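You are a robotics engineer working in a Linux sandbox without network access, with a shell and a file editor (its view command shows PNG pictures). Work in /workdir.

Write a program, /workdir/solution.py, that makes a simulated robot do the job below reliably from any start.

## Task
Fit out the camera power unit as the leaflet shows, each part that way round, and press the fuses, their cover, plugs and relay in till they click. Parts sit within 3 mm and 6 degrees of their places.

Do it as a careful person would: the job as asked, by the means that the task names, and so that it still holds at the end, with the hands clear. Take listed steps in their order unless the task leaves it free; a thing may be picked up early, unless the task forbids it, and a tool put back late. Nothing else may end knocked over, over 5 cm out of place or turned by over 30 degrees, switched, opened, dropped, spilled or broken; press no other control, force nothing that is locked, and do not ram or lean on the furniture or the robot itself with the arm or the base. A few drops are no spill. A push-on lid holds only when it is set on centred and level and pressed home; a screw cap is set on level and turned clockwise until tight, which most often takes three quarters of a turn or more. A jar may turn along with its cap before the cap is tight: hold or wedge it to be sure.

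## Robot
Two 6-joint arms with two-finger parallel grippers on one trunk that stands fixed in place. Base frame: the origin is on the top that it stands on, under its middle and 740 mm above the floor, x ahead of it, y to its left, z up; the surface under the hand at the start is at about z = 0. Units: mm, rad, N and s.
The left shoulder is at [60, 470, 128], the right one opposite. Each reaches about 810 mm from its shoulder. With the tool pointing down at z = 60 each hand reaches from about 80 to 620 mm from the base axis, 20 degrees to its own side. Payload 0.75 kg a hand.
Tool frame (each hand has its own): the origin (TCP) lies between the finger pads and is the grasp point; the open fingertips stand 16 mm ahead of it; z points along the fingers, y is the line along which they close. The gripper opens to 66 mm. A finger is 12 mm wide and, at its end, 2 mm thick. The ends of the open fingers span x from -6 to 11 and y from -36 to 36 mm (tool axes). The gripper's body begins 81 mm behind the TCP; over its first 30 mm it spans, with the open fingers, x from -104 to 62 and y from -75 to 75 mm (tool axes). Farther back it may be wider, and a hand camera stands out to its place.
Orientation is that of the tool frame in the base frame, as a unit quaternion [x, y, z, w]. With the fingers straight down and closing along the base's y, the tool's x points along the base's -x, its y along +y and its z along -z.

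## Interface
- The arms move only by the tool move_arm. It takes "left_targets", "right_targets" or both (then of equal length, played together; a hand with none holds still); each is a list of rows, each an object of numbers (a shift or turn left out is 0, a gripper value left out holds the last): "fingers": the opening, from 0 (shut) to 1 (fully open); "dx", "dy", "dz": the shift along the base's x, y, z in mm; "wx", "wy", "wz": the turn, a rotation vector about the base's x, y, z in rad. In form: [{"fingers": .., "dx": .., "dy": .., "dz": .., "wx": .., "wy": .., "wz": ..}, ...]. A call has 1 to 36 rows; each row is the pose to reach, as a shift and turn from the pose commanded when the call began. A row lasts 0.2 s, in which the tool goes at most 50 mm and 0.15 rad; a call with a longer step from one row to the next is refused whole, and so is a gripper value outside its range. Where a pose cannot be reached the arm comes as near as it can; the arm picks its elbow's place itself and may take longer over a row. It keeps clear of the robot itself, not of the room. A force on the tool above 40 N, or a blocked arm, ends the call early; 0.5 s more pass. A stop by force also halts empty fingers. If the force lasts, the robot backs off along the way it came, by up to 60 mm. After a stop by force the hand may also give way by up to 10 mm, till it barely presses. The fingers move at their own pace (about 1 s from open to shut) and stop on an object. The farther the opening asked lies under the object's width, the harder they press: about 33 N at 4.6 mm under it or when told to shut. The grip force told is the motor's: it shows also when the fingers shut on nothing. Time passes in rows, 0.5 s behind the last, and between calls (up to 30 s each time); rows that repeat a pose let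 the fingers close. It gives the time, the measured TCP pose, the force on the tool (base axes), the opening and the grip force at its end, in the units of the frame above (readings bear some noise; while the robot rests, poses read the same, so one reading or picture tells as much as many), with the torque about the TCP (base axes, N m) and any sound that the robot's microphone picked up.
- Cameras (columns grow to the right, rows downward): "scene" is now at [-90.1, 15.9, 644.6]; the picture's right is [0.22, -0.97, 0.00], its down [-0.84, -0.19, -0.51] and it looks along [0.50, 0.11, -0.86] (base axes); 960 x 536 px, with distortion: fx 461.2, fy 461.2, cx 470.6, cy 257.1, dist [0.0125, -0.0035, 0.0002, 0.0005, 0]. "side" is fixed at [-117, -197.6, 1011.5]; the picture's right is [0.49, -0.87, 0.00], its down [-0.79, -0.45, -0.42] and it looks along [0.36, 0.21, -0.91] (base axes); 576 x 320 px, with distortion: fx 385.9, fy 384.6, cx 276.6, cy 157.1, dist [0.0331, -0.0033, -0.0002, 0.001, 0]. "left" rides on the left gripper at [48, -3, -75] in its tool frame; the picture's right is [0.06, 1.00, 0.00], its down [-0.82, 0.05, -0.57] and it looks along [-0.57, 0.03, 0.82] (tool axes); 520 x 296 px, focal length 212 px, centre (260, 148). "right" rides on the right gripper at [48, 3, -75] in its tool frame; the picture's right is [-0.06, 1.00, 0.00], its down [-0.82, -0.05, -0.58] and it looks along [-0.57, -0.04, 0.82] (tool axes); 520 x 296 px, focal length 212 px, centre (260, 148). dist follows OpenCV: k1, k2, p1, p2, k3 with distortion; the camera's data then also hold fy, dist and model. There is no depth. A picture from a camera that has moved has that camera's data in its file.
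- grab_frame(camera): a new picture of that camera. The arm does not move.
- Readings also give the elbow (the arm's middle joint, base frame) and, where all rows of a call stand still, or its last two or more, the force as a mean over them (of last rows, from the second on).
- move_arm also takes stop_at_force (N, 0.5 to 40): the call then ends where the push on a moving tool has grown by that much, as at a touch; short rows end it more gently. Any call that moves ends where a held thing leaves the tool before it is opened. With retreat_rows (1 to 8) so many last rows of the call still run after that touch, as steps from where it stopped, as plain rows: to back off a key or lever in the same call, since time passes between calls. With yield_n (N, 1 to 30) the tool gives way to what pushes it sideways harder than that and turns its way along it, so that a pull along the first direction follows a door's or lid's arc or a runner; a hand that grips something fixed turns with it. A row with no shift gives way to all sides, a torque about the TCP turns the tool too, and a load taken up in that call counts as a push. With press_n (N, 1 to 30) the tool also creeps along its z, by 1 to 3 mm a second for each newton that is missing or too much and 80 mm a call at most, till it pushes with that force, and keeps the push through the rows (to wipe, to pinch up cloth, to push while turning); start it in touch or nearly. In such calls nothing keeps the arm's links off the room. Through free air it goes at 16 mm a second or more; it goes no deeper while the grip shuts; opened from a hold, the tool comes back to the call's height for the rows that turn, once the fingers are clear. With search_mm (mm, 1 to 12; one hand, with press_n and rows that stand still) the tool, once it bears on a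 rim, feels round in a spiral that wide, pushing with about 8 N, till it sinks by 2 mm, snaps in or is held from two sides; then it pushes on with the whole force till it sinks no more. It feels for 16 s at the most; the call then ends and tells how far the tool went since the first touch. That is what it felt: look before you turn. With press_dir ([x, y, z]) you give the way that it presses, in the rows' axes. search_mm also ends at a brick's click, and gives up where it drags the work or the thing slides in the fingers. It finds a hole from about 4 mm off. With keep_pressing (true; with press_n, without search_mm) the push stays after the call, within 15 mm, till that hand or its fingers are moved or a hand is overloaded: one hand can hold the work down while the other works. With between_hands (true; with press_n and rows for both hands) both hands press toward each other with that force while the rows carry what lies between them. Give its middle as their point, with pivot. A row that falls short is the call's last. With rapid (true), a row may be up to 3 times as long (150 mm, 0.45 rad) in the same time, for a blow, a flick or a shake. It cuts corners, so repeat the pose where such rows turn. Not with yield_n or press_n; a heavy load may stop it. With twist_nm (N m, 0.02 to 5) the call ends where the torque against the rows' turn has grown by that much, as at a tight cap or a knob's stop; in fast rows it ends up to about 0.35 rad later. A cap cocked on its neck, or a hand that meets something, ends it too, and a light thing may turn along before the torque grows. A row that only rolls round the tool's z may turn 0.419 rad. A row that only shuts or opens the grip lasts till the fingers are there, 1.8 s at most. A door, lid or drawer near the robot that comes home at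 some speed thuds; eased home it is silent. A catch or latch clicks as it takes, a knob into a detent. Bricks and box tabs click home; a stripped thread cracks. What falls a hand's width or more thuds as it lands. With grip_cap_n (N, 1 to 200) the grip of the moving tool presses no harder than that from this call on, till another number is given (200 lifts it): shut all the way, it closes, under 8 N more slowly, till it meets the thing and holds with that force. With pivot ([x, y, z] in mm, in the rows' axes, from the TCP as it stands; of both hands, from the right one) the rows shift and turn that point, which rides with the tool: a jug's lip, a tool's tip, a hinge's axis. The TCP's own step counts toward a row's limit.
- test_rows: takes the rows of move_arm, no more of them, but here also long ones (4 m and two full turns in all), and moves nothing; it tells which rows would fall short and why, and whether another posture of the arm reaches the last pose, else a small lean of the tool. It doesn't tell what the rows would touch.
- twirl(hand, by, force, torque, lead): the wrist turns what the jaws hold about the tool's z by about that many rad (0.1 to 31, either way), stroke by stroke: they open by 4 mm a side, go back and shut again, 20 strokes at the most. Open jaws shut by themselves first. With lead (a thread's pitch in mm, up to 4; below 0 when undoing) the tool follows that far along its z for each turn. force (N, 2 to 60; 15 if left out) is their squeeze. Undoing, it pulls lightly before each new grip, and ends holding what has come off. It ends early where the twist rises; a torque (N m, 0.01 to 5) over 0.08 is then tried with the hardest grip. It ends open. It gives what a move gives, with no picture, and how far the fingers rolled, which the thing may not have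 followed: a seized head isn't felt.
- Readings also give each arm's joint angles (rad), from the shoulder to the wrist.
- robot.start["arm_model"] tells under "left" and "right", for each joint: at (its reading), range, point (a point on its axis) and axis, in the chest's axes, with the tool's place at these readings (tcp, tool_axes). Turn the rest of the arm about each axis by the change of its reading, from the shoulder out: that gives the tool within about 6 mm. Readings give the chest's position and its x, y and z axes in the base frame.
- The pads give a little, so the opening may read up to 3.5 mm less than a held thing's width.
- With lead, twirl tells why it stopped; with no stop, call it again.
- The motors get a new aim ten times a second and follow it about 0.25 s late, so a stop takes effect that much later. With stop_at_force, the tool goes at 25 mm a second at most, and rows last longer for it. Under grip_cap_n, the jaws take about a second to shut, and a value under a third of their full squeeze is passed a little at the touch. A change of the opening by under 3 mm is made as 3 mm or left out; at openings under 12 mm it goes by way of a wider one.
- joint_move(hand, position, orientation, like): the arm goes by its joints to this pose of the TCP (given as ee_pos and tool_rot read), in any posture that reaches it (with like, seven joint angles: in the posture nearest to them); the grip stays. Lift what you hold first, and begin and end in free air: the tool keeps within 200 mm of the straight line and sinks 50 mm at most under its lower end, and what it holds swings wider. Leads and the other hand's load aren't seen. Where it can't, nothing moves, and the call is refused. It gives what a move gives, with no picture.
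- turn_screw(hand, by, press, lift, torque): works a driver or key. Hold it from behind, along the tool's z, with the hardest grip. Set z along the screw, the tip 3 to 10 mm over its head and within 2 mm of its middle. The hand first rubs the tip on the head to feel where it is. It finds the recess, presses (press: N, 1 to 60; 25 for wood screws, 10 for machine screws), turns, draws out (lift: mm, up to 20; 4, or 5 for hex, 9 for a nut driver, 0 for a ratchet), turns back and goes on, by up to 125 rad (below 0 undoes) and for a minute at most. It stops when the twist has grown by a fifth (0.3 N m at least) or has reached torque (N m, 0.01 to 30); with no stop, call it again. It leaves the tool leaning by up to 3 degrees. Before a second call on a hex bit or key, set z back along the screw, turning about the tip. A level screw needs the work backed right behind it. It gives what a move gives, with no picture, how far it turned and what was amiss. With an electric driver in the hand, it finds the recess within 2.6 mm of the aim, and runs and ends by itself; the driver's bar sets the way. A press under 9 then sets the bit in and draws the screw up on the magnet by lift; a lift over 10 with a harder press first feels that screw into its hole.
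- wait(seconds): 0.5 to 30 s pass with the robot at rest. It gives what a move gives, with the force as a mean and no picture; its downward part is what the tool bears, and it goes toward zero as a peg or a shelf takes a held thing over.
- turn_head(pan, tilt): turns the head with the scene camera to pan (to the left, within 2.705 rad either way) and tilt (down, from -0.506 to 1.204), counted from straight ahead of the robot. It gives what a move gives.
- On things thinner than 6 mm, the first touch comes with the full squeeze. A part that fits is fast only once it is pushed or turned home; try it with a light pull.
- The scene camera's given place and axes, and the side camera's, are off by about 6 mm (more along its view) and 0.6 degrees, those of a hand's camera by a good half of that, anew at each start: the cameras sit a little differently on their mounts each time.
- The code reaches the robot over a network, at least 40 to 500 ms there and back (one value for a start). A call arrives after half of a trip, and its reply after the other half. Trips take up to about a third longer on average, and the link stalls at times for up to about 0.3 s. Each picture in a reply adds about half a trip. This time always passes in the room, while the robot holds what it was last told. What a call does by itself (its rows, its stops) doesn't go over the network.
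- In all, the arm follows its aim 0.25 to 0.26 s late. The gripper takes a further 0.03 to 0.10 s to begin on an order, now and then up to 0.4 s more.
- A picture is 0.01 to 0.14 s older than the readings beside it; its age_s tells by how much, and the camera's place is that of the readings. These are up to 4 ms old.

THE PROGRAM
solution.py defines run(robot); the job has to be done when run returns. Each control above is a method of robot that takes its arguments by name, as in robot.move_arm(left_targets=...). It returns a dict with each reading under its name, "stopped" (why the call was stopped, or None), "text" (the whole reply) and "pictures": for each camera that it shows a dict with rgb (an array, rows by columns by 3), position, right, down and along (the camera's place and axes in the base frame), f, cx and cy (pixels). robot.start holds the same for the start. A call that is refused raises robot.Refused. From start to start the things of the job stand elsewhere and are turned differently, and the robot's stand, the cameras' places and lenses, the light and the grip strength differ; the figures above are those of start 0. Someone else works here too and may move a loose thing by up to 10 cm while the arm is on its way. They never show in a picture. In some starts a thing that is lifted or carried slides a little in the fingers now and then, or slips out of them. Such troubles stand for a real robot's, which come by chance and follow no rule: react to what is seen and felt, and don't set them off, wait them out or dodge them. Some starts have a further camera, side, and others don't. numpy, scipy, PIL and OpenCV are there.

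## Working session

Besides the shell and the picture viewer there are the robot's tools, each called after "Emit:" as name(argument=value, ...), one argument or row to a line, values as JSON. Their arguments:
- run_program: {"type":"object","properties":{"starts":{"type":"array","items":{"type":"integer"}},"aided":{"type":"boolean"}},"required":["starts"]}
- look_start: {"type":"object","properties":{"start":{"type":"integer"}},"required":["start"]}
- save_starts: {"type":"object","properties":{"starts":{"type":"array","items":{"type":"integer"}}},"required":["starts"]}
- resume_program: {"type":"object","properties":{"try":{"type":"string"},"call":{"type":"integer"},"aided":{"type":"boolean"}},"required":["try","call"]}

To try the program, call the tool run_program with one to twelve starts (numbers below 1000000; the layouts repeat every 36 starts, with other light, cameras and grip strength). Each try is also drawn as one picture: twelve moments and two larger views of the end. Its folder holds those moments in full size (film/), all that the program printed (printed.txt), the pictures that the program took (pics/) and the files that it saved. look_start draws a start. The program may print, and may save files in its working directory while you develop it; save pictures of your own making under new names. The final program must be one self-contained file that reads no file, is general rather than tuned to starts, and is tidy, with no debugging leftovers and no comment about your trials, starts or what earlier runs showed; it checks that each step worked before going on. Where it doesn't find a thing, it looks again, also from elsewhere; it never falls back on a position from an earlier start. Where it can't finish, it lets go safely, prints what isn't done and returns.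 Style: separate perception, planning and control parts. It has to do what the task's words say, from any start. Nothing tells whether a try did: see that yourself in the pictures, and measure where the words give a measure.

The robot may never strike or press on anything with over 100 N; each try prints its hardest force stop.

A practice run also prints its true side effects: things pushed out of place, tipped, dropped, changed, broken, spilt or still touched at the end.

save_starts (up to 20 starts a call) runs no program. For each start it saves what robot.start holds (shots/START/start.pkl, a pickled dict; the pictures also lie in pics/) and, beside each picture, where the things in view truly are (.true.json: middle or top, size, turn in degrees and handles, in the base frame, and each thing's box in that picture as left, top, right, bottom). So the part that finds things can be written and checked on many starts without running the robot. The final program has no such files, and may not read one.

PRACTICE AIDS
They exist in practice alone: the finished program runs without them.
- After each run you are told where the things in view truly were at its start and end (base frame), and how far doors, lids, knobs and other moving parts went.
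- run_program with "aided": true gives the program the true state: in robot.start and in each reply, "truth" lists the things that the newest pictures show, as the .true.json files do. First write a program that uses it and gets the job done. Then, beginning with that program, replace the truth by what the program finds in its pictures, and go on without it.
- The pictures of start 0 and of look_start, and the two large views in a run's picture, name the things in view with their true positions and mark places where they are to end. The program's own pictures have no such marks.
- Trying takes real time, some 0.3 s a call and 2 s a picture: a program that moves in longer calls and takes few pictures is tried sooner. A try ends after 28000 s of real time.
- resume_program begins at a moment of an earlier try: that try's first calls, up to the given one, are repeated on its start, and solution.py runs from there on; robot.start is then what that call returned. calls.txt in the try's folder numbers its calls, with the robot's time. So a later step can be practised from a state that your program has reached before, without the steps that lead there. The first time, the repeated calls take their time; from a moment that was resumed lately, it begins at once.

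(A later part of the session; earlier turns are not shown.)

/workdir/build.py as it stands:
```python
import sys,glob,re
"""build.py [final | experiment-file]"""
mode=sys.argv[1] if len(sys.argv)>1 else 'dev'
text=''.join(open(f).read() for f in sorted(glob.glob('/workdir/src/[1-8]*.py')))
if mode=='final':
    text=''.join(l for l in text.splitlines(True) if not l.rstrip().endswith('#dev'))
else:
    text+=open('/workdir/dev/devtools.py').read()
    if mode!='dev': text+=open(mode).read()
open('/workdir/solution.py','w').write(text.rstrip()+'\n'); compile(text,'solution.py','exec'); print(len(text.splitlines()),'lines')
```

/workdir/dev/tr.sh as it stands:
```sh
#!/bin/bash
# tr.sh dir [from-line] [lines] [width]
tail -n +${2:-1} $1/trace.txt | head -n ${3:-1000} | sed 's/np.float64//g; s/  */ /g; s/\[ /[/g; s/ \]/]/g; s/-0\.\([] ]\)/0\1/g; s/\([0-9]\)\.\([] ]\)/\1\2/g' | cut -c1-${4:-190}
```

Emit:
run_program(
  starts=[13,16,17,18,19,20,21,22,23,24,25,26],
  aided=true,
)

```text
start 13: the program ran to its end; ended at 1527 s after 563 calls; force stops 0; side effects: none; picture: runs/030_start13/film.png
truly, at the start (base frame, mm): supply module middle [45.0, 310.0, 17.0], turned -86.0 degrees; backup battery middle [272.0, 303.0, 26.0], turned -18.0 degrees; purple fuse middle [160.0, -237.0, 3.0], turned 150.0 degrees; pink fuse middle [210.0, -183.0, 3.0], turned 90.0 degrees; orange fuse middle [138.0, -32.0, 3.0], turned -165.0 degrees; red fuse middle [220.0, -134.0, 3.0], turned 26.0 degrees; output plug middle [158.0, 13.0, 6.0], turned -115.0 degrees; output plug middle [443.0, 9.0, 6.0], turned 27.0 degrees; output plug middle [80.0, -72.0, 6.0], turned 43.0 degrees; output plug middle [381.0, -59.0, 9.0], turned 69.0 degrees; blue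 relay middle [374.0, 278.0, 14.0], turned -84.0 degrees; fuse cover middle [412.0, 380.0, 14.0], turned -157.0 degrees; fuse stand middle [315.0, -131.0, 8.0], turned -92.0 degrees; power unit chassis middle [313.0, 100.0, 11.0], turned -90.0 degrees; sensor board middle [296.0, -376.0, 23.0], turned -90.0 degrees; sealing ring middle [380.0, -376.0, 18.0], turned -90.0 degrees
truly, at the end (base frame, mm): supply module middle [368.0, 161.0, 23.0], turned -90.0 degrees; backup battery middle [370.0, 41.0, 32.0], turned -90.0 degrees; purple fuse middle [477.0, 106.0, 3.0], turned 28.0 degrees; pink fuse middle [268.0, 171.0, 12.0], turned -24.0 degrees; orange fuse middle [332.0, 114.0, 12.0], turned -180.0 degrees; red fuse middle [469.0, 84.0, 3.0], turned 12.0 degrees; output plug middle [225.0, 182.0, 22.0], turned 175.0 degrees; output plug middle [270.0, 79.0, 17.0], turned -33.0 degrees; output plug middle [292.0, 52.0, 16.0], turned -81.0 degrees; output plug middle [228.0, 124.0, 16.0], turned 179.0 degrees; blue relay middle [272.0, -13.0, 29.0], turned -87.0 degrees; fuse cover middle [296.0, 243.0, 28.0], turned -117.0 degrees; power board middle [296.0, -464.0, 21.0], turned -90.0 degrees; diode ring middle [380.0, -464.0, 19.0], turned -90.0 degrees; sensor board middle [296.0, -376.0, 23.0], turned -90.0 degrees; ribbed parts board middle [338.0, -420.0, 8.0], turned -90.0 degrees
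All parts are fitted.

start 16: the program ran to its end; ended at 923 s after 337 calls; force stops 0; side effects: none; picture: runs/030_start16/film.png
truly, at the start (base frame, mm): supply module middle [256.0, 421.0, 17.0], turned 44.0 degrees; backup battery middle [306.0, 285.0, 26.0], turned -174.0 degrees; purple fuse middle [448.0, 52.0, 3.0], turned -152.0 degrees; pink fuse middle [447.0, 274.0, 3.0], turned 144.0 degrees; orange fuse middle [171.0, -63.0, 3.0], turned 84.0 degrees; red fuse middle [373.0, -127.0, 3.0], turned -26.0 degrees; output plug middle [475.0, -151.0, 6.0], turned -141.0 degrees; output plug middle [79.0, 6.0, 6.0], turned 113.0 degrees; output plug middle [158.0, 56.0, 6.0], turned -144.0 degrees; output plug middle [410.0, -144.0, 6.0], turned 172.0 degrees; blue relay middle [132.0, -11.0, 14.0], turned -111.0 degrees; fuse cover middle [430.0, 423.0, 14.0], turned -56.0 degrees; fuse stand middle [278.0, -145.0, 8.0], turned -90.0 degrees; power unit chassis middle [313.0, 100.0, 11.0], turned -90.0 degrees; leaflet middle [606.0, 156.0, 133.0], turned -91.0 degrees; sealing ring middle [380.0, -376.0, 18.0], turned -90.0 degrees
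truly, at the end (base frame, mm): supply module middle [382.0, 166.0, 34.0], turned -135.0 degrees; backup battery middle [368.0, 48.0, 37.0], turned -90.0 degrees; purple fuse middle [331.0, 177.0, 13.0], turned -5.0 degrees; pink fuse middle [176.0, 55.0, 3.0], turned 23.0 degrees; orange fuse middle [171.0, -63.0, 3.0], turned 84.0 degrees; red fuse middle [373.0, -127.0, 3.0], turned -26.0 degrees; output plug middle [475.0, -151.0, 6.0], turned -141.0 degrees; output plug middle [79.0, 6.0, 6.0], turned 113.0 degrees; output plug middle [289.0, -5.0, 21.0], turned -85.0 degrees; output plug middle [279.0, 265.0, 6.0], turned -17.0 degrees; blue relay middle [224.0, 130.0, 30.0], turned -180.0 degrees; fuse cover middle [430.0, 423.0, 14.0], turned -56.0 degrees; power board middle [296.0, -464.0, 21.0], turned -90.0 degrees; diode ring middle [380.0, -464.0, 19.0], turned -90.0 degrees; sensor board middle [296.0, -376.0, 23.0], turned -90.0 degrees; ribbed parts board middle [338.0, -420.0, 8.0], turned -90.0 degrees
Not done: orange fuse, red fuse, fuse cover, plug, plug

start 17: the program ran to its end; ended at 1558 s after 594 calls; force stops 0; side effects: none; picture: runs/030_start17/film.png
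truly, at the start (base frame, mm): supply module middle [176.0, 343.0, 17.0], turned -79.0 degrees; backup battery middle [335.0, 388.0, 26.0], turned 109.0 degrees; purple fuse middle [159.0, -111.0, 3.0], turned 94.0 degrees; pink fuse middle [108.0, -71.0, 3.0], turned 147.0 degrees; orange fuse middle [424.0, -96.0, 3.0], turned -79.0 degrees; red fuse middle [451.0, -55.0, 3.0], turned -176.0 degrees; output plug middle [211.0, -292.0, 6.0], turned -179.0 degrees; output plug middle [363.0, -152.0, 6.0], turned 64.0 degrees; output plug middle [105.0, -157.0, 6.0], turned 108.0 degrees; output plug middle [159.0, 11.0, 6.0], turned -59.0 degrees; blue relay middle [102.0, 61.0, 14.0], turned 43.0 degrees; fuse cover middle [447.0, 376.0, 14.0], turned -46.0 degrees; power unit chassis middle [313.0, 100.0, 11.0], turned -90.0 degrees; fuse stand middle [278.0, -145.0, 8.0], turned -90.0 degrees; leaflet middle [628.0, 115.0, 133.0], turned -91.0 degrees; sensor board middle [296.0, -376.0, 23.0], turned -90.0 degrees
truly, at the end (base frame, mm): supply module middle [369.0, 160.0, 23.0], turned -90.0 degrees; backup battery middle [369.0, 40.0, 32.0], turned -90.0 degrees; purple fuse middle [270.0, 202.0, 12.0], turned -15.0 degrees; pink fuse middle [267.0, 141.0, 19.0], turned -76.0 degrees; orange fuse middle [229.0, 120.0, 12.0], turned -19.0 degrees; red fuse middle [258.0, 81.0, 19.0], turned -4.0 degrees; output plug middle [337.0, -47.0, 8.0], turned 170.0 degrees; output plug middle [330.0, -5.0, 10.0], turned 0.0 degrees; output plug middle [225.0, 142.0, 17.0], turned 167.0 degrees; output plug middle [231.0, 50.0, 21.0], turned 81.0 degrees; blue relay middle [330.0, 46.0, 31.0], turned 177.0 degrees; fuse cover middle [378.0, 236.0, 35.0], turned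 -42.0 degrees; power board middle [296.0, -464.0, 21.0], turned -90.0 degrees; diode ring middle [380.0, -464.0, 19.0], turned -90.0 degrees; sensor board middle [296.0, -376.0, 23.0], turned -90.0 degrees; ribbed parts board middle [338.0, -420.0, 8.0], turned -90.0 degrees
All parts are fitted.

start 18: the program ran to its end; ended at 1637 s after 618 calls; force stops 0; side effects: none; picture: runs/030_start18/film.png
truly, at the start (base frame, mm): supply module middle [131.0, 293.0, 17.0], turned 34.0 degrees; backup battery middle [373.0, 402.0, 26.0], turned -46.0 degrees; purple fuse middle [135.0, -149.0, 3.0], turned 26.0 degrees; pink fuse middle [161.0, -94.0, 3.0], turned -74.0 degrees; orange fuse middle [341.0, -148.0, 6.0], turned -8.0 degrees; red fuse middle [348.0, -283.0, 3.0], turned -14.0 degrees; output plug middle [457.0, -222.0, 6.0], turned 70.0 degrees; output plug middle [507.0, 17.0, 6.0], turned -126.0 degrees; output plug middle [449.0, -14.0, 6.0], turned -22.0 degrees; output plug middle [235.0, -308.0, 6.0], turned -179.0 degrees; blue relay middle [402.0, -158.0, 14.0], turned 134.0 degrees; fuse cover middle [478.0, 395.0, 14.0], turned 84.0 degrees; power unit chassis middle [313.0, 100.0, 11.0], turned -90.0 degrees; fuse stand middle [281.0, -140.0, 8.0], turned -95.0 degrees; leaflet middle [637.0, 100.0, 133.0], turned -90.0 degrees; sensor board middle [296.0, -376.0, 23.0], turned -90.0 degrees
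truly, at the end (base frame, mm): supply module middle [369.0, 160.0, 23.0], turned -90.0 degrees; backup battery middle [369.0, 41.0, 32.0], turned -90.0 degrees; purple fuse middle [229.0, 147.0, 13.0], turned -69.0 degrees; pink fuse middle [328.0, 149.0, 10.0], turned 176.0 degrees; orange fuse middle [337.0, 144.0, 19.0], turned 0.0 degrees; red fuse middle [288.0, 212.0, 14.0], turned -90.0 degrees; output plug middle [228.0, 137.0, 21.0], turned -77.0 degrees; output plug middle [452.0, -23.0, 8.0], turned 113.0 degrees; output plug middle [468.0, -10.0, 6.0], turned 35.0 degrees; output plug middle [228.0, 102.0, 16.0], turned 174.0 degrees; blue relay middle [246.0, 29.0, 28.0], turned -117.0 degrees; fuse cover middle [148.0, 62.0, 17.0], turned 75.0 degrees; power board middle [296.0, -464.0, 21.0], turned -90.0 degrees; diode ring middle [380.0, -464.0, 19.0], turned -90.0 degrees; sensor board middle [296.0, -376.0, 23.0], turned -90.0 degrees; ribbed parts board middle [338.0, -420.0, 8.0], turned -90.0 degrees
All parts are fitted.

start 19: the program ran to its end; ended at 1772 s after 682 calls; force stops 0; side effects: none; picture: runs/030_start19/film.png
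truly, at the start (base frame, mm): supply module middle [296.0, 392.0, 17.0], turned 79.0 degrees; backup battery middle [434.0, 283.0, 26.0], turned -168.0 degrees; purple fuse middle [281.0, -258.0, 3.0], turned 71.0 degrees; pink fuse middle [388.0, -169.0, 3.0], turned 134.0 degrees; orange fuse middle [261.0, -303.0, 3.0], turned -40.0 degrees; red fuse middle [146.0, -68.0, 3.0], turned 25.0 degrees; output plug middle [171.0, 188.0, 6.0], turned 14.0 degrees; output plug middle [109.0, -195.0, 6.0], turned 31.0 degrees; output plug middle [173.0, 13.0, 6.0], turned -95.0 degrees; output plug middle [149.0, 49.0, 6.0], turned -114.0 degrees; blue relay middle [476.0, 143.0, 14.0], turned -67.0 degrees; fuse cover middle [476.0, 433.0, 14.0], turned 97.0 degrees; fuse stand middle [278.0, -145.0, 8.0], turned -90.0 degrees; power unit chassis middle [313.0, 100.0, 11.0], turned -90.0 degrees; leaflet middle [637.0, 100.0, 133.0], turned -90.0 degrees; sensor board middle [296.0, -376.0, 23.0], turned -90.0 degrees
truly, at the end (base frame, mm): supply module middle [369.0, 160.0, 23.0], turned -90.0 degrees; backup battery middle [368.0, 41.0, 32.0], turned -90.0 degrees; purple fuse middle [297.0, 191.0, 22.0], turned -90.0 degrees; pink fuse middle [297.0, 157.0, 22.0], turned -91.0 degrees; orange fuse middle [297.0, 123.0, 22.0], turned -91.0 degrees; red fuse middle [297.0, 89.0, 22.0], turned -90.0 degrees; output plug middle [378.0, 100.0, 27.0], turned 100.0 degrees; output plug middle [225.0, 197.0, 19.0], turned -10.0 degrees; output plug middle [241.0, 94.0, 32.0], turned 94.0 degrees; output plug middle [330.0, 205.0, 18.0], turned 81.0 degrees; blue relay middle [385.0, -146.0, 14.0], turned -34.0 degrees; fuse cover middle [297.0, 140.0, 24.0],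 turned -90.0 degrees; power board middle [296.0, -464.0, 21.0], turned -90.0 degrees; diode ring middle [380.0, -464.0, 19.0], turned -90.0 degrees; sensor board middle [296.0, -376.0, 23.0], turned -90.0 degrees; ribbed parts board middle [338.0, -420.0, 8.0], turned -90.0 degrees
All parts are fitted.

start 20: the program ran to its end; ended at 4213 s after 1935 calls; force stops 0; side effects: none; picture: runs/030_start20/film.png
truly, at the start (base frame, mm): supply module middle [201.0, 354.0, 17.0], turned -102.0 degrees; backup battery middle [62.0, 255.0, 26.0], turned -69.0 degrees; purple fuse middle [489.0, -21.0, 3.0], turned -96.0 degrees; pink fuse middle [462.0, 124.0, 3.0], turned 140.0 degrees; orange fuse middle [451.0, -134.0, 9.0], turned -53.0 degrees; red fuse middle [487.0, 56.0, 3.0], turned -133.0 degrees; output plug middle [152.0, 212.0, 6.0], turned -111.0 degrees; output plug middle [254.0, -188.0, 6.0], turned 105.0 degrees; output plug middle [448.0, 187.0, 6.0], turned 150.0 degrees; output plug middle [188.0, -219.0, 6.0], turned -93.0 degrees; blue relay middle [250.0, -110.0, 14.0], turned -141.0 degrees; fuse cover middle [500.0, 417.0, 14.0], turned 91.0 degrees; power unit chassis middle [313.0, 100.0, 11.0], turned -90.0 degrees; fuse stand middle [391.0, -178.0, 8.0], turned -101.0 degrees; leaflet middle [624.0, 78.0, 133.0], turned -88.0 degrees; sensor board middle [296.0, -376.0, 23.0], turned -90.0 degrees
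truly, at the end (base frame, mm): supply module middle [333.0, 202.0, 37.0], turned -87.0 degrees; backup battery middle [332.0, 17.0, 46.0], turned -61.0 degrees; purple fuse middle [249.0, -86.0, 3.0], turned 0.0 degrees; pink fuse middle [151.0, -5.0, 3.0], turned -121.0 degrees; orange fuse middle [451.0, -134.0, 9.0], turned -53.0 degrees; red fuse middle [487.0, 56.0, 3.0], turned -133.0 degrees; output plug middle [224.0, 193.0, 21.0], turned 127.0 degrees; output plug middle [253.0, 58.0, 17.0], turned -60.0 degrees; output plug middle [448.0, 187.0, 6.0], turned 150.0 degrees; output plug middle [188.0, -219.0, 6.0], turned -93.0 degrees; blue relay middle [234.0, -2.0, 24.0], turned -177.0 degrees; fuse cover middle [500.0, 417.0, 14.0], turned 91.0 degrees; power board middle [296.0, -464.0, 21.0], turned -90.0 degrees; diode ring middle [380.0, -464.0, 19.0], turned -90.0 degrees; sensor board middle [296.0, -376.0, 23.0], turned -90.0 degrees; ribbed parts board middle [338.0, -420.0, 8.0], turned -90.0 degrees
Not done: purple fuse, pink fuse, orange fuse, red fuse, fuse cover, plug, plug

start 21: the program ran to its end; ended at 1486 s after 562 calls; force stops 0; side effects: none; picture: runs/030_start21/film.png
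truly, at the start (base frame, mm): supply module middle [272.0, 355.0, 17.0], turned 135.0 degrees; backup battery middle [331.0, 492.0, 26.0], turned -93.0 degrees; purple fuse middle [173.0, -10.0, 3.0], turned -132.0 degrees; pink fuse middle [281.0, -229.0, 3.0], turned 43.0 degrees; orange fuse middle [500.0, -118.0, 3.0], turned -137.0 degrees; red fuse middle [343.0, -251.0, 3.0], turned 136.0 degrees; output plug middle [347.0, -23.0, 8.0], turned -119.0 degrees; output plug middle [486.0, -64.0, 6.0], turned -108.0 degrees; output plug middle [473.0, -1.0, 6.0], turned 155.0 degrees; output plug middle [420.0, -236.0, 6.0], turned -150.0 degrees; blue relay middle [481.0, 80.0, 14.0], turned 85.0 degrees; fuse cover middle [437.0, 377.0, 14.0], turned 8.0 degrees; power unit chassis middle [313.0, 150.0, 11.0], turned -90.0 degrees; fuse stand middle [278.0, -95.0, 8.0], turned -90.0 degrees; sensor board middle [296.0, -326.0, 23.0], turned -90.0 degrees; sealing ring middle [380.0, -326.0, 18.0], turned -90.0 degrees
truly, at the end (base frame, mm): supply module middle [370.0, 209.0, 23.0], turned -90.0 degrees; backup battery middle [369.0, 91.0, 32.0], turned -90.0 degrees; purple fuse middle [271.0, 210.0, 12.0], turned -25.0 degrees; pink fuse middle [329.0, 76.0, 10.0], turned 147.0 degrees; orange fuse middle [259.0, 113.0, 12.0], turned -27.0 degrees; red fuse middle [363.0, 165.0, 43.0], turned 84.0 degrees; output plug middle [347.0, -23.0, 8.0], turned -119.0 degrees; output plug middle [328.0, 63.0, 15.0], turned 57.0 degrees; output plug middle [228.0, 186.0, 19.0], turned 66.0 degrees; output plug middle [233.0, 260.0, 21.0], turned 90.0 degrees; blue relay middle [375.0, 57.0, 76.0], turned 164.0 degrees; fuse cover middle [478.0, 381.0, 14.0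], turned -42.0 degrees; power board middle [296.0, -414.0, 21.0], turned -90.0 degrees; diode ring middle [380.0, -414.0, 19.0], turned -90.0 degrees; ribbed parts board middle [338.0, -370.0, 8.0], turned -90.0 degrees; sensor board middle [296.0, -326.0, 23.0], turned -90.0 degrees
All parts are fitted.

start 22: the program ran to its end; ended at 1916 s after 688 calls; force stops 2, the hardest at 40 N; side effects: none; picture: runs/030_start22/film.png
truly, at the start (base frame, mm): supply module middle [208.0, 314.0, 17.0], turned 132.0 degrees; backup battery middle [368.0, 365.0, 26.0], turned 5.0 degrees; purple fuse middle [491.0, -64.0, 3.0], turned 154.0 degrees; pink fuse middle [73.0, -53.0, 3.0], turned 128.0 degrees; orange fuse middle [180.0, -191.0, 3.0], turned 99.0 degrees; red fuse middle [178.0, -75.0, 3.0], turned 111.0 degrees; output plug middle [168.0, 15.0, 6.0], turned 75.0 degrees; output plug middle [475.0, 142.0, 6.0], turned -91.0 degrees; output plug middle [398.0, -117.0, 6.0], turned -71.0 degrees; output plug middle [482.0, -11.0, 6.0], turned -119.0 degrees; blue relay middle [475.0, -192.0, 14.0], turned -48.0 degrees; fuse cover middle [434.0, 284.0, 14.0], turned 164.0 degrees; fuse stand middle [278.0, -145.0, 8.0], turned -90.0 degrees; power unit chassis middle [313.0, 100.0, 11.0], turned -90.0 degrees; leaflet middle [624.0, 66.0, 133.0], turned -90.0 degrees; sealing ring middle [380.0, -376.0, 18.0], turned -90.0 degrees
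truly, at the end (base frame, mm): supply module middle [369.0, 160.0, 23.0], turned -90.0 degrees; backup battery middle [368.0, 41.0, 32.0], turned -90.0 degrees; purple fuse middle [269.0, 173.0, 12.0], turned 160.0 degrees; pink fuse middle [405.0, 212.0, 20.0], turned -47.0 degrees; orange fuse middle [227.0, 119.0, 12.0], turned 155.0 degrees; red fuse middle [332.0, 90.0, 14.0], turned -91.0 degrees; output plug middle [274.0, 139.0, 16.0], turned -177.0 degrees; output plug middle [228.0, 98.0, 19.0], turned 90.0 degrees; output plug middle [491.0, 35.0, 6.0], turned 87.0 degrees; output plug middle [378.0, 143.0, 52.0], turned 95.0 degrees; blue relay middle [357.0, 185.0, 58.0], turned 78.0 degrees; fuse cover middle [315.0, -30.0, 34.0], turned 131.0 degrees; power board middle [296.0, -464.0, 21.0], turned -90.0 degrees; diode ring middle [380.0, -464.0, 19.0], turned -90.0 degrees; sensor board middle [296.0, -376.0, 23.0], turned -90.0 degrees; ribbed parts board middle [338.0, -420.0, 8.0], turned -90.0 degrees
All parts are fitted.

start 23: the program ran to its end; ended at 1804 s after 751 calls; force stops 0; side effects: none; picture: runs/030_start23/film.png
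truly, at the start (base frame, mm): supply module middle [296.0, 312.0, 17.0], turned 152.0 degrees; backup battery middle [480.0, 195.0, 26.0], turned -81.0 degrees; purple fuse middle [123.0, -145.0, 3.0], turned 7.0 degrees; pink fuse middle [470.0, -242.0, 3.0], turned 142.0 degrees; orange fuse middle [329.0, -175.0, 8.0], turned 1.0 degrees; red fuse middle [134.0, 14.0, 3.0], turned -65.0 degrees; output plug middle [169.0, 173.0, 6.0], turned -134.0 degrees; output plug middle [272.0, -91.0, 12.0], turned -14.0 degrees; output plug middle [400.0, -128.0, 6.0], turned 50.0 degrees; output plug middle [486.0, -52.0, 6.0], turned -164.0 degrees; blue relay middle [306.0, -297.0, 14.0], turned -86.0 degrees; fuse cover middle [576.0, 346.0, 14.0], turned -12.0 degrees; fuse stand middle [272.0, -151.0, 8.0], turned -89.0 degrees; power unit chassis middle [313.0, 100.0, 11.0], turned -90.0 degrees; sensor board middle [296.0, -376.0, 23.0], turned -90.0 degrees; sealing ring middle [380.0, -376.0, 18.0], turned -90.0 degrees
truly, at the end (base frame, mm): supply module middle [369.0, 160.0, 23.0], turned -90.0 degrees; backup battery middle [369.0, 41.0, 32.0], turned -90.0 degrees; purple fuse middle [297.0, 191.0, 22.0], turned -91.0 degrees; pink fuse middle [297.0, 157.0, 22.0], turned -91.0 degrees; orange fuse middle [297.0, 123.0, 22.0], turned -90.0 degrees; red fuse middle [297.0, 89.0, 22.0], turned 90.0 degrees; output plug middle [262.0, 138.0, 23.0], turned 37.0 degrees; output plug middle [227.0, 126.0, 16.0], turned -162.0 degrees; output plug middle [374.0, 52.0, 66.0], turned 105.0 degrees; output plug middle [331.0, 139.0, 16.0], turned -91.0 degrees; blue relay middle [317.0, 276.0, 14.0], turned -41.0 degrees; fuse cover middle [297.0, 140.0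, 24.0], turned 90.0 degrees; power board middle [296.0, -464.0, 21.0], turned -90.0 degrees; diode ring middle [380.0, -464.0, 19.0], turned -90.0 degrees; sensor board middle [296.0, -376.0, 23.0], turned -90.0 degrees; ribbed parts board middle [338.0, -420.0, 8.0], turned -90.0 degrees
All parts are fitted.

start 24: the program ran to its end; ended at 1158 s after 410 calls; force stops 1, the hardest at 40 N; side effects: none; picture: runs/030_start24/film.png
truly, at the start (base frame, mm): supply module middle [106.0, 191.0, 17.0], turned 141.0 degrees; backup battery middle [294.0, 404.0, 26.0], turned 88.0 degrees; purple fuse middle [294.0, -270.0, 3.0], turned 27.0 degrees; pink fuse middle [462.0, 141.0, 3.0], turned 96.0 degrees; orange fuse middle [427.0, -107.0, 3.0], turned 46.0 degrees; red fuse middle [369.0, -277.0, 3.0], turned 135.0 degrees; output plug middle [146.0, -201.0, 6.0], turned 86.0 degrees; output plug middle [459.0, 11.0, 6.0], turned -6.0 degrees; output plug middle [359.0, -110.0, 9.0], turned 28.0 degrees; output plug middle [467.0, -62.0, 6.0], turned -16.0 degrees; blue relay middle [398.0, -186.0, 14.0], turned 90.0 degrees; fuse cover middle [484.0, 291.0, 14.0], turned -92.0 degrees; fuse stand middle [296.0, -142.0, 8.0], turned -90.0 degrees; power unit chassis middle [313.0, 100.0, 11.0], turned -90.0 degrees; sensor board middle [296.0, -376.0, 23.0], turned -90.0 degrees; leaflet middle [632.0, 84.0, 133.0], turned -91.0 degrees
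truly, at the end (base frame, mm): supply module middle [348.0, 162.0, 32.0], turned -98.0 degrees; backup battery middle [378.0, 32.0, 41.0], turned -72.0 degrees; purple fuse middle [180.0, -68.0, 3.0], turned 79.0 degrees; pink fuse middle [264.0, 164.0, 17.0], turned 19.0 degrees; orange fuse middle [427.0, -107.0, 3.0], turned 46.0 degrees; red fuse middle [369.0, -277.0, 3.0], turned 135.0 degrees; output plug middle [166.0, 5.0, 6.0], turned -23.0 degrees; output plug middle [459.0, 11.0, 6.0], turned -6.0 degrees; output plug middle [228.0, 147.0, 17.0], turned -44.0 degrees; output plug middle [142.0, 12.0, 6.0], turned 85.0 degrees; blue relay middle [270.0, 120.0, 30.0], turned 178.0 degrees; fuse cover middle [484.0, 291.0, 14.0], turned -92.0 degrees; power board middle [296.0, -464.0, 21.0], turned -90.0 degrees; sensor board middle [296.0, -376.0, 23.0], turned -90.0 degrees; diode ring middle [380.0, -464.0, 19.0], turned -90.0 degrees; ribbed parts board middle [338.0, -420.0, 8.0], turned -90.0 degrees
Not done: orange fuse, red fuse, fuse cover, plug, plug

start 25: the program ran to its end; ended at 1337 s after 520 calls; force stops 0; side effects: none; picture: runs/030_start25/film.png
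truly, at the start (base frame, mm): supply module middle [69.0, 306.0, 17.0], turned 148.0 degrees; backup battery middle [329.0, 381.0, 26.0], turned 159.0 degrees; purple fuse middle [168.0, 105.0, 3.0], turned 55.0 degrees; pink fuse middle [208.0, -324.0, 3.0], turned 161.0 degrees; orange fuse middle [189.0, -170.0, 3.0], turned -108.0 degrees; red fuse middle [419.0, -125.0, 3.0], turned 91.0 degrees; output plug middle [384.0, -219.0, 6.0], turned 100.0 degrees; output plug middle [106.0, 66.0, 6.0], turned -145.0 degrees; output plug middle [463.0, -3.0, 6.0], turned 177.0 degrees; output plug middle [363.0, -269.0, 6.0], turned 35.0 degrees; blue relay middle [48.0, -99.0, 14.0], turned -67.0 degrees; fuse cover middle [432.0, 401.0, 14.0], turned 82.0 degrees; power unit chassis middle [313.0, 100.0, 11.0], turned -90.0 degrees; sealing ring middle [380.0, -376.0, 18.0], turned -90.0 degrees; sensor board middle [296.0, -376.0, 23.0], turned -90.0 degrees; diode ring middle [380.0, -464.0, 19.0], turned -90.0 degrees
truly, at the end (base frame, mm): supply module middle [369.0, 159.0, 23.0], turned -90.0 degrees; backup battery middle [369.0, 41.0, 32.0], turned -90.0 degrees; purple fuse middle [327.0, 189.0, 17.0], turned -90.0 degrees; pink fuse middle [247.0, 138.0, 19.0], turned 90.0 degrees; orange fuse middle [228.0, 15.0, 12.0], turned -23.0 degrees; red fuse middle [235.0, 51.0, 12.0], turned -17.0 degrees; output plug middle [247.0, 327.0, 6.0], turned 157.0 degrees; output plug middle [106.0, 66.0, 6.0], turned -145.0 degrees; output plug middle [331.0, 108.0, 12.0], turned -5.0 degrees; output plug middle [237.0, 212.0, 20.0], turned -166.0 degrees; blue relay middle [271.0, 160.0, 28.0], turned -180.0 degrees; fuse cover middle [325.0, -1.0, 30.0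], turned 94.0 degrees; power board middle [296.0, -464.0, 21.0], turned -90.0 degrees; diode ring middle [380.0, -464.0, 19.0], turned -90.0 degrees; sensor board middle [296.0, -376.0, 23.0], turned -90.0 degrees; ribbed parts board middle [338.0, -420.0, 8.0], turned -90.0 degrees
All parts are fitted.

start 26: the program ran to its end; ended at 1712 s after 612 calls; force stops 0; side effects: none; picture: runs/030_start26/film.png
truly, at the start (base frame, mm): supply module middle [476.0, 222.0, 17.0], turned 67.0 degrees; backup battery middle [370.0, 379.0, 26.0], turned -124.0 degrees; purple fuse middle [468.0, 15.0, 3.0], turned -133.0 degrees; pink fuse middle [453.0, 103.0, 3.0], turned -87.0 degrees; orange fuse middle [164.0, 76.0, 3.0], turned -151.0 degrees; red fuse middle [337.0, -285.0, 3.0], turned -45.0 degrees; output plug middle [498.0, 72.0, 6.0], turned -107.0 degrees; output plug middle [137.0, 20.0, 6.0], turned -64.0 degrees; output plug middle [394.0, -69.0, 6.0], turned 86.0 degrees; output plug middle [415.0, -146.0, 6.0], turned 38.0 degrees; blue relay middle [480.0, -173.0, 14.0], turned 148.0 degrees; fuse cover middle [487.0, 451.0, 14.0], turned 86.0 degrees; fuse stand middle [278.0, -145.0, 8.0], turned -90.0 degrees; power unit chassis middle [313.0, 100.0, 11.0], turned -90.0 degrees; leaflet middle [637.0, 100.0, 133.0], turned -90.0 degrees; sealing ring middle [380.0, -376.0, 18.0], turned -90.0 degrees
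truly, at the end (base frame, mm): supply module middle [370.0, 159.0, 23.0], turned -90.0 degrees; backup battery middle [369.0, 41.0, 32.0], turned -90.0 degrees; purple fuse middle [272.0, 160.0, 12.0], turned 160.0 degrees; pink fuse middle [227.0, 121.0, 12.0], turned -14.0 degrees; orange fuse middle [295.0, 140.0, 25.0], turned -29.0 degrees; red fuse middle [286.0, 81.0, 25.0], turned 158.0 degrees; output plug middle [475.0, 306.0, 6.0], turned -129.0 degrees; output plug middle [137.0, 20.0, 6.0], turned -64.0 degrees; output plug middle [264.0, 139.0, 16.0], turned -124.0 degrees; output plug middle [239.0, 83.0, 27.0], turned -84.0 degrees; blue relay middle [507.0, 124.0, 18.0], turned 15.0 degrees; fuse cover middle [276.0, 229.0, 31.0], turned 80.0 degrees; power board middle [296.0, -464.0, 21.0], turned -90.0 degrees; diode ring middle [380.0, -464.0, 19.0], turned -90.0 degrees; sensor board middle [296.0, -376.0, 23.0], turned -90.0 degrees; ribbed parts board middle [338.0, -420.0, 8.0], turned -90.0 degrees
All parts are fitted.
```

```bash
cd /workdir; python3 build.py dev >/dev/null; for s in 13 16 17 18 19 20 21 22 23 24 25 26; do echo "== $s: $(grep -c 'DROP ' runs/030_start$s/trace.txt) drops; $(dev/tr.sh runs/030_start$s 1 9000 150 | grep 'TROUBLE\|SLID\|LOOSE\|stopped in.*force\|left the tool\| lost' | awk '{$1="";$3=""; print}' | sed 's/TROUBLE //; s/TEXT //; s/\[.*\]//' | cut -c1-48 | head -12 | tr '\n' ';')"; done
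```

```text
== 13: 10 drops;  364  held 14.4 LOOSE  ev 0.17; 519  held 14.4 LOOSE  ev 0.2;
== 16: 7 drops; 
== 17: 10 drops;  76  stopped in row 28 (left hand): the held thi; 76  the arm was stopped on its way; 77  lost  True;
== 18: 10 drops;  37  the hand met something on its way down; 58  stopped in row 12 (left hand): the held thi; 58  the arm was stopped on its way; 59  lost  False; 83  held 51.5 SLID  ev 0.71; 114  held 42.8 SLID  ev 0.72; 116  held 42.8 SLID  ev 0.68;
== 19: 5 drops; 
== 20: 5 drops;  37  the hand met something on its way down; 53  the hand met something on its way down; 356  it can't be brought into a hold that fits; 462  it can't be brought into a hold that fits; 573  it can't be brought into a hold that fits; 690  it can't be brought into a hold that fits; 790  it can't be brought into a hold that fits; 900  it can't be brought into a hold that fits; 1017  it can't be brought into a hold that fits; 1122  it can't be brought into a hold that fits; 1269  it can't be brought into a hold that fits; 1328  it is nowhere to be seen;
== 21: 10 drops; 
== 22: 10 drops;  43  held 51.5 SLID  ev 0.42; 43  it has moved in the fingers; 47  held 51.5 LOOSE  ev 0.59; 71  stopped in row 10 (left hand): the held thi; 71  the arm was stopped on its way; 72  lost  False; 130  held 42.9 SLID  ev 0.73; 185  stopped in row 29 (right hand): the force ; 185  the arm was stopped on its way; 189  stopped in row 5 (right hand): the force o; 189  lost  False;
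== 23: 5 drops;  36  it is no longer there; 291  it did not sit right;
== 24: 7 drops;  116  it is not where it seemed to be; 186  stopped in row 13 (right hand): the force ; 186  the arm was stopped on its way; 324  held 11.3 SLID  ev 0.23; 328  held 11.3 LOOSE  ev 0.17;
== 25: 10 drops; 
== 26: 10 drops; 
```

```bash
cd /workdir && F='    chassis\| chassis [01]\|chassis from\|spotted\|neighb'; dev/tr.sh runs/030_start20 1 9000 170 | awk '$2>=28 && $2<=54' | grep -v "$F" | cut -c1-170; echo; dev/tr.sh runs/030_start20 1 9000 170 | awk '$2>=255 && $2<=356' | grep -v "$F" | grep 'located\|pick\|held' | cut -c1-140|head -16; echo; dev/tr.sh runs/030_start18 1 9000 170 | awk '$2>=28 && $2<=37' | grep -v "$F" | cut -c1-170
```

```text
 79 32 2 located supply left score 0.45 lead 0.18 tint 0.62 0.9 730 [204.6 360.5 18.3] [0 0 1] was [204.4 362 16.8]
 80 32 4 pick supply left cost 0.8 gap 65.4 depth 18.0 width 51.4 [0 -0.3 -1] 
 88 35 4 above 0.92 [-0.7 -0.7 -1.3 -0.1 0.6 -0.1] ev 0.69
 90 37 5 TEXT left hand out of reach, approached as far as the arm can: row 2 (row 2: the arm would meet the robot's body; short by 3.0 mm and 0.0 rad)
 90 37 5 TROUBLE the hand met something on its way down
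 124 42 6 CHECKPOINT 42 fit supply
 162 48 7 located supply left score 0.43 lead 0.14 tint 0.71 0.87 812 [203.7 360.1 17.6] [0 0 1] was [206.3 362 16.8]
 162 48 9 pick supply left cost 0.8 gap 65.4 depth 18.0 width 51.4 [0 -0.3 -1] 
 172 51 9 above 0.85 [0.1 0.2 -0.9 -0.4 0.5 -0.1] ev 0.63
 174 53 10 TEXT left hand out of reach, approached as far as the arm can: row 2 (row 2: the arm would meet the robot's body; short by 6.0 mm and 0.0 rad)
 174 53 10 TROUBLE the hand met something on its way down

 649 255 60 located purple fuse left score 0.82 lead 0.12 tint 0.97 0.98 56 [498.1 -11.6 2.1] [-1 0 0] was [497.3 -11.1 2.5]
 662 260 62 located purple fuse right score 0.73 lead 0.09 tint 0.93 0.93 57 [498 -11 2.2] [-1 0 0] was [498.1 -11.6 2.1]
 662 260 64 pick purple fuse right cost 9.2 gap 33.0 depth 4.7 width 19.0 [0 0.5 -0.9] staged
 671 268 65 held 17.8 [-0.8 0 0.2 0 0.2 -0.2] ev 0.56
 677 271 66 held 17.8 [0 -0.1 0.3 0.1 -0.4 0] ev 0.67
 696 281 67 located purple fuse left score 0.77 lead 0.13 tint 0.84 0.82 49 [260.9 -80.4 2.4] [-1 0 0] was [260 -80 2.6]
 696 281 69 pick purple fuse left cost 8.0 gap 33.0 depth 4.7 width 19.0 [0.8 0 -0.6] staged
 703 289 70 held 17.8 [-0.9 0.1 0.6 0 -0.5 -0.1] ev 0.7
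 707 291 71 held 17.8 [-0.1 0 0.3 0 -0.1 0] ev 0.68
 727 299 72 located purple fuse left score 0.79 lead 0.11 tint 0.92 0.93 52 [258.5 -80.5 2.5] [-1 0 0] was [260 -80 2.6]
 728 299 74 pick purple fuse left cost 8.0 gap 33.0 depth 4.7 width 19.0 [0.8 0 -0.6] staged
 737 308 75 held 17.8 [-1.1 0.1 0.4 0.1 -0.1 -0.3] ev 0.64
 739 310 76 held 17.8 [-0.2 0 0.3 0.1 -0.1 -0.2] ev 0.63
 750 318 77 located purple fuse left score 0.79 lead 0.12 tint 0.86 0.96 54 [258.9 -81.4 2.2] [-1 0 0] was [260 -80 2.6]
 752 318 79 pick purple fuse left cost 8.0 gap 33.0 depth 4.7 width 19.0 [0.8 0 -0.6] staged
 760 327 80 held 17.8 [-0.6 0.1 0.8 0.1 -0.1 -0.3] ev 0.62

 146 31 2 located supply left score 0.54 lead 0.29 tint 0.35 0.93 980 [124.8 292.5 16.6] [0 0 1] was [127.5 294.1 16.8]
 147 31 4 pick supply left cost 1.28 gap 65.4 depth 18.0 width 51.4 [-0.4 -0.3 -0.9] 
 159 34 4 above 0.77 [0.7 -0.2 0 0.1 0.1 0.1] ev 0.61
 162 37 5 TEXT left hand out of reach, approached as far as the arm can: row 1 (row 1: the arm would meet the robot's body; short by 3.0 mm and 0.0 rad)
 162 37 5 TROUBLE the hand met something on its way down
```

```bash
cd /workdir && F='    chassis\| chassis [01]\|chassis from\|spotted\|neighb'; dev/tr.sh runs/030_start22 1 9000 170 | awk '$2>=170 && $2<=192' | grep -v "$F" | cut -c1-150; echo; dev/tr.sh runs/030_start24 1 9000 170 | awk '($2>=108 && $2<=116) || ($2>=178 && $2<=192)' | grep -v "$F" | cut -c1-150; echo;  dev/tr.sh runs/030_start23 1 9000 170 | awk '$2>=270 && $2<=300' | grep -v "$F" | cut -c1-150; echo;  dev/tr.sh runs/030_start17 1 9000 170 | awk '$2>=76 && $2<=100' | grep -v "$F" | cut -c1-150
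```

```text
 537 172 34 calibration 42 [1 1.1 0.6 0.9 1.4 0.8 1.4 0.7 1 1]
 537 172 34 calibrated right [5.2 -1.3 0 0 0 0]
 546 176 34 located purple fuse right score 0.73 lead 0.12 tint 0.94 0.96 45 [487.1 -67.9 2.3] [-1 0 0] was [491.9 -70.4 2.5]
 546 176 36 pick purple fuse right cost 1.61 gap 33.0 depth 4.7 width 19.0 [0.4 -0.2 -0.9] staged
 551 178 36 above 0.95 [-0.2 -0.1 -0.3 0.1 0 0.1] ev 0.66
 554 181 37 down -0.7 [0.4 0.2 -0.1 0.1 -0.2 -0.1] [0.6 1.9 7.5]
 554 182 37 shut 17.8 [-0.5 1.7 0 0.1 -0.3 0]
 556 184 37 held 17.8 [-1.6 0 -0.3 -0.1 0.7 0.1] ev 0.51
 562 185 38 TEXT stopped in row 29 (right hand): the force on the tool passed its limit at 40 N (the readings are from after the stop)
 562 185 38 TROUBLE the arm was stopped on its way
 566 189 38 TEXT stopped in row 5 (right hand): the force on the tool passed its limit at 40 N (the readings are from after the stop)
 566 189 38 lost [407.5 -8.7 113.7] False
 567 190 38 TEXT heard: thud, thud

 316 110 22 calibration 42 [1 1.2 1 1.2 1.2 1.2 0.7 1.1 0.9 0.7]
 316 110 22 calibrated right [-7.7 -6.3 0 0 0 0]
 326 114 22 located relay right score 0.0 lead 0.01 tint 0.06 0.0 0 [394.3 -199 22.4] [0 0 -1] was [412.1 -185.4 9.9]
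 336 116 22 located relay right score 0.02 lead 0.0 tint 0.07 0.01 2 [405 -189.1 28.7] [-1 0 0] was [412.1 -185.4 9.9]
 336 116 25 TROUBLE it is not where it seemed to be
 467 179 43 above 1.0 [0.1 -0.1 0 0 0.1 0] ev 0.64
 469 182 44 down -0.7 [1.3 1.2 1.3 0.2 -0.3 -0.1] [0.7 -0.5 4.8]
 469 183 44 shut 14.5 [1.3 1.2 1.1 0.2 -0.3 -0.1]
 471 185 44 held 14.5 [-0.2 0.1 -0.2 0.1 -0.2 0] ev 0.43
 474 186 45 TEXT stopped in row 13 (right hand): the force on the tool passed its limit at 40 N (the readings are from after the stop)
 474 186 45 TROUBLE the arm was stopped on its way
 480 191 45 held 14.5 [0 -0.1 0.2 0.1 -0.3 0.1] ev 0.63

 571 270 58 above 0.96 [0.4 0.3 0.1 0 0 -0.5] ev 0.64
 573 273 59 down -0.7 [0.2 0.3 -0.3 -0.2 0 -0.3] [0.7 -4.7 5.5]
 573 274 59 shut 17.8 [-0.3 0.7 -1.6 0 0 0.1]
 576 276 59 held 17.8 [-0.6 0.1 -0.7 -0.1 0.2 0.3] ev 0.61
 577 277 60 CHECKPOINT 277 insert pink fuse
 578 278 60 held 17.8 [0 0 0 0 0.1 0] ev 0.67
 578 278 61 off seat [0.9 1.5 24 0.1 -0.1 0] [-9.1 15.7 -0.5] TRUE [1 1 25.8] y-90 t4
 580 280 61 held 17.8 [0 0 0 0 0.1 0] ev 0.68
 580 280 62 off seat [-0.6 0.3 15.8 0 0 0.2] [1.7 -3.4 5] TRUE [-1 0 17.8] y-90 t4
 581 281 62 lined up 3 [0.3 -0.3 13 0.1 -0.1 0]
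 585 284 62 lowered 3.0 [0.3 0 4.7 0.1 0 -0.1] [-9.5 17.5 6.2]
 586 285 62 push 6 [0.2 0 3.5 0.1 0 0.1] [-1.4 -0.3 11.6] [0 0]
 587 286 62 push 11 [0.2 0.2 2 0 -0.1 -0.1] [1.6 -4.4 17.6] [-0.1 0]
 588 287 62 TEXT heard: snap
 588 287 62 push 16 [0.3 0.2 -1.5 0 -0.1 -0.2] [6.2 -9.2 23.1] [-0.2 -0.1]
 589 288 62 held 17.8 [-0.1 0 -0.3 0 0.2 0] ev 0.74
 589 288 63 off seat [0.3 0.3 -1.2 0.2 -0.1 -0.1] [6.2 -9.2 23.1] TRUE [0 0 0.9] y-90 t1
 593 291 63 TROUBLE it did not sit right
 611 295 64 CHECKPOINT 295 fit pink fuse
 616 297 64 inspect pink fuse [0.4 0.2 0.8 -0.5 0.1 -0.2] ev [52 52 37 37] TRUE [0 0 0.9] y-90 t2

 225 76 15 TEXT stopped in row 28 (left hand): the held thing left the tool
 225 76 15 TROUBLE the arm was stopped on its way
 225 77 15 lost [363.6 44.4 59.5] True
 245 83 16 CHECKPOINT 83 fit battery
 249 85 16 inspect battery [0.4 -1.2 0.5 -1.5 -0.7 0] ev [66 61 63 63] TRUE [-0.1 0 -0.1] y-90 t0
 249 85 17 CHECKPOINT 85 fit purple fuse
 275 92 18 located purple fuse left score 0.72 lead 0.14 tint 0.95 0.94 50 [156.1 -107.7 3.5] [-1 0 0] was [157.5 -108 2.5]
 276 92 20 pick purple fuse left cost 0.92 gap 33.0 depth 4.7 width 19.0 [0 -0.2 -1] staged
 278 94 20 above 0.86 [-0.1 0 0 0 0.2 0.4] ev 0.65
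 280 97 21 down -0.7 [0 -1 -0.2 -0.3 -0.2 0.1] [1.5 -7.4 7.5]
 280 98 21 shut 17.8 [-5.5 -2.4 -0.3 -0.5 0.2 -0.3]
 282 100 21 held 17.8 [-0.1 0.1 0.2 0 -0.5 -0.2] ev 0.65
```

```bash
cd /workdir && wc -l src/*.py && ls dev | head -100 && ls runs | tail -30
```

```text
    91 src/10_geometry.py
    98 src/20_kinematics.py
   220 src/30_shapes.py
   262 src/40_vision.py
    96 src/42_hand.py
   119 src/44_parts.py
   219 src/46_survey.py
   107 src/48_scene.py
   195 src/50_planning.py
   227 src/52_grips.py
   264 src/60_control.py
   393 src/70_job.py
  2291 total
a1.py
an1.py
an2.py
an3.py
an4.pkl
an4.py
an4b.pkl
an5.py
ba1.pkl
ba1.py
ba2.pkl
ba2.py
base2.py
big.py
crops.pkl
crops.py
crops2.py
devtools.py
e10.py
e11.py
e12.py
e13.py
e14.py
e20.py
e21.py
e22.py
e23.py
e30.py
e5.py
e6.py
e7.py
e8.py
e9.py
ed.py
ex1.py
ex2.py
ex3.py
ex4.py
ex_base.py
ex_view.py
f1.py
f2.py
feas.py
felt.py
fing.py
h1.py
h2.py
i1.py
i2.py
kin0.py
kv.py
lib.py
m1.py
m2.py
m3.py
m4.py
m5.py
m6.py
mont.py
p1.py
p2.py
p3.py
q1.py
rect.py
s1.py
s2.py
s3.py
s4.py
s5.py
s6.py
s7.py
s8.py
sv.py
t1.pkl
t1.py
t2.py
t3.pkl
t3.py
t4.py
t5.pkl
t5.py
t6.py
tr.sh
track0.py
truthworld.py
w1.py
w2.py
w3.py
w4.py
w5.py
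w6.py
028_start13
028_start14
028_start2
028_start3
028_start4
028_start7
029_start0
029_start10
029_start11
029_start12
029_start13
029_start15
029_start2
029_start5
029_start6
029_start7
029_start8
029_start9
030_start13
030_start16
030_start17
030_start18
030_start19
030_start20
030_start21
030_start22
030_start23
030_start24
030_start25
030_start26
```

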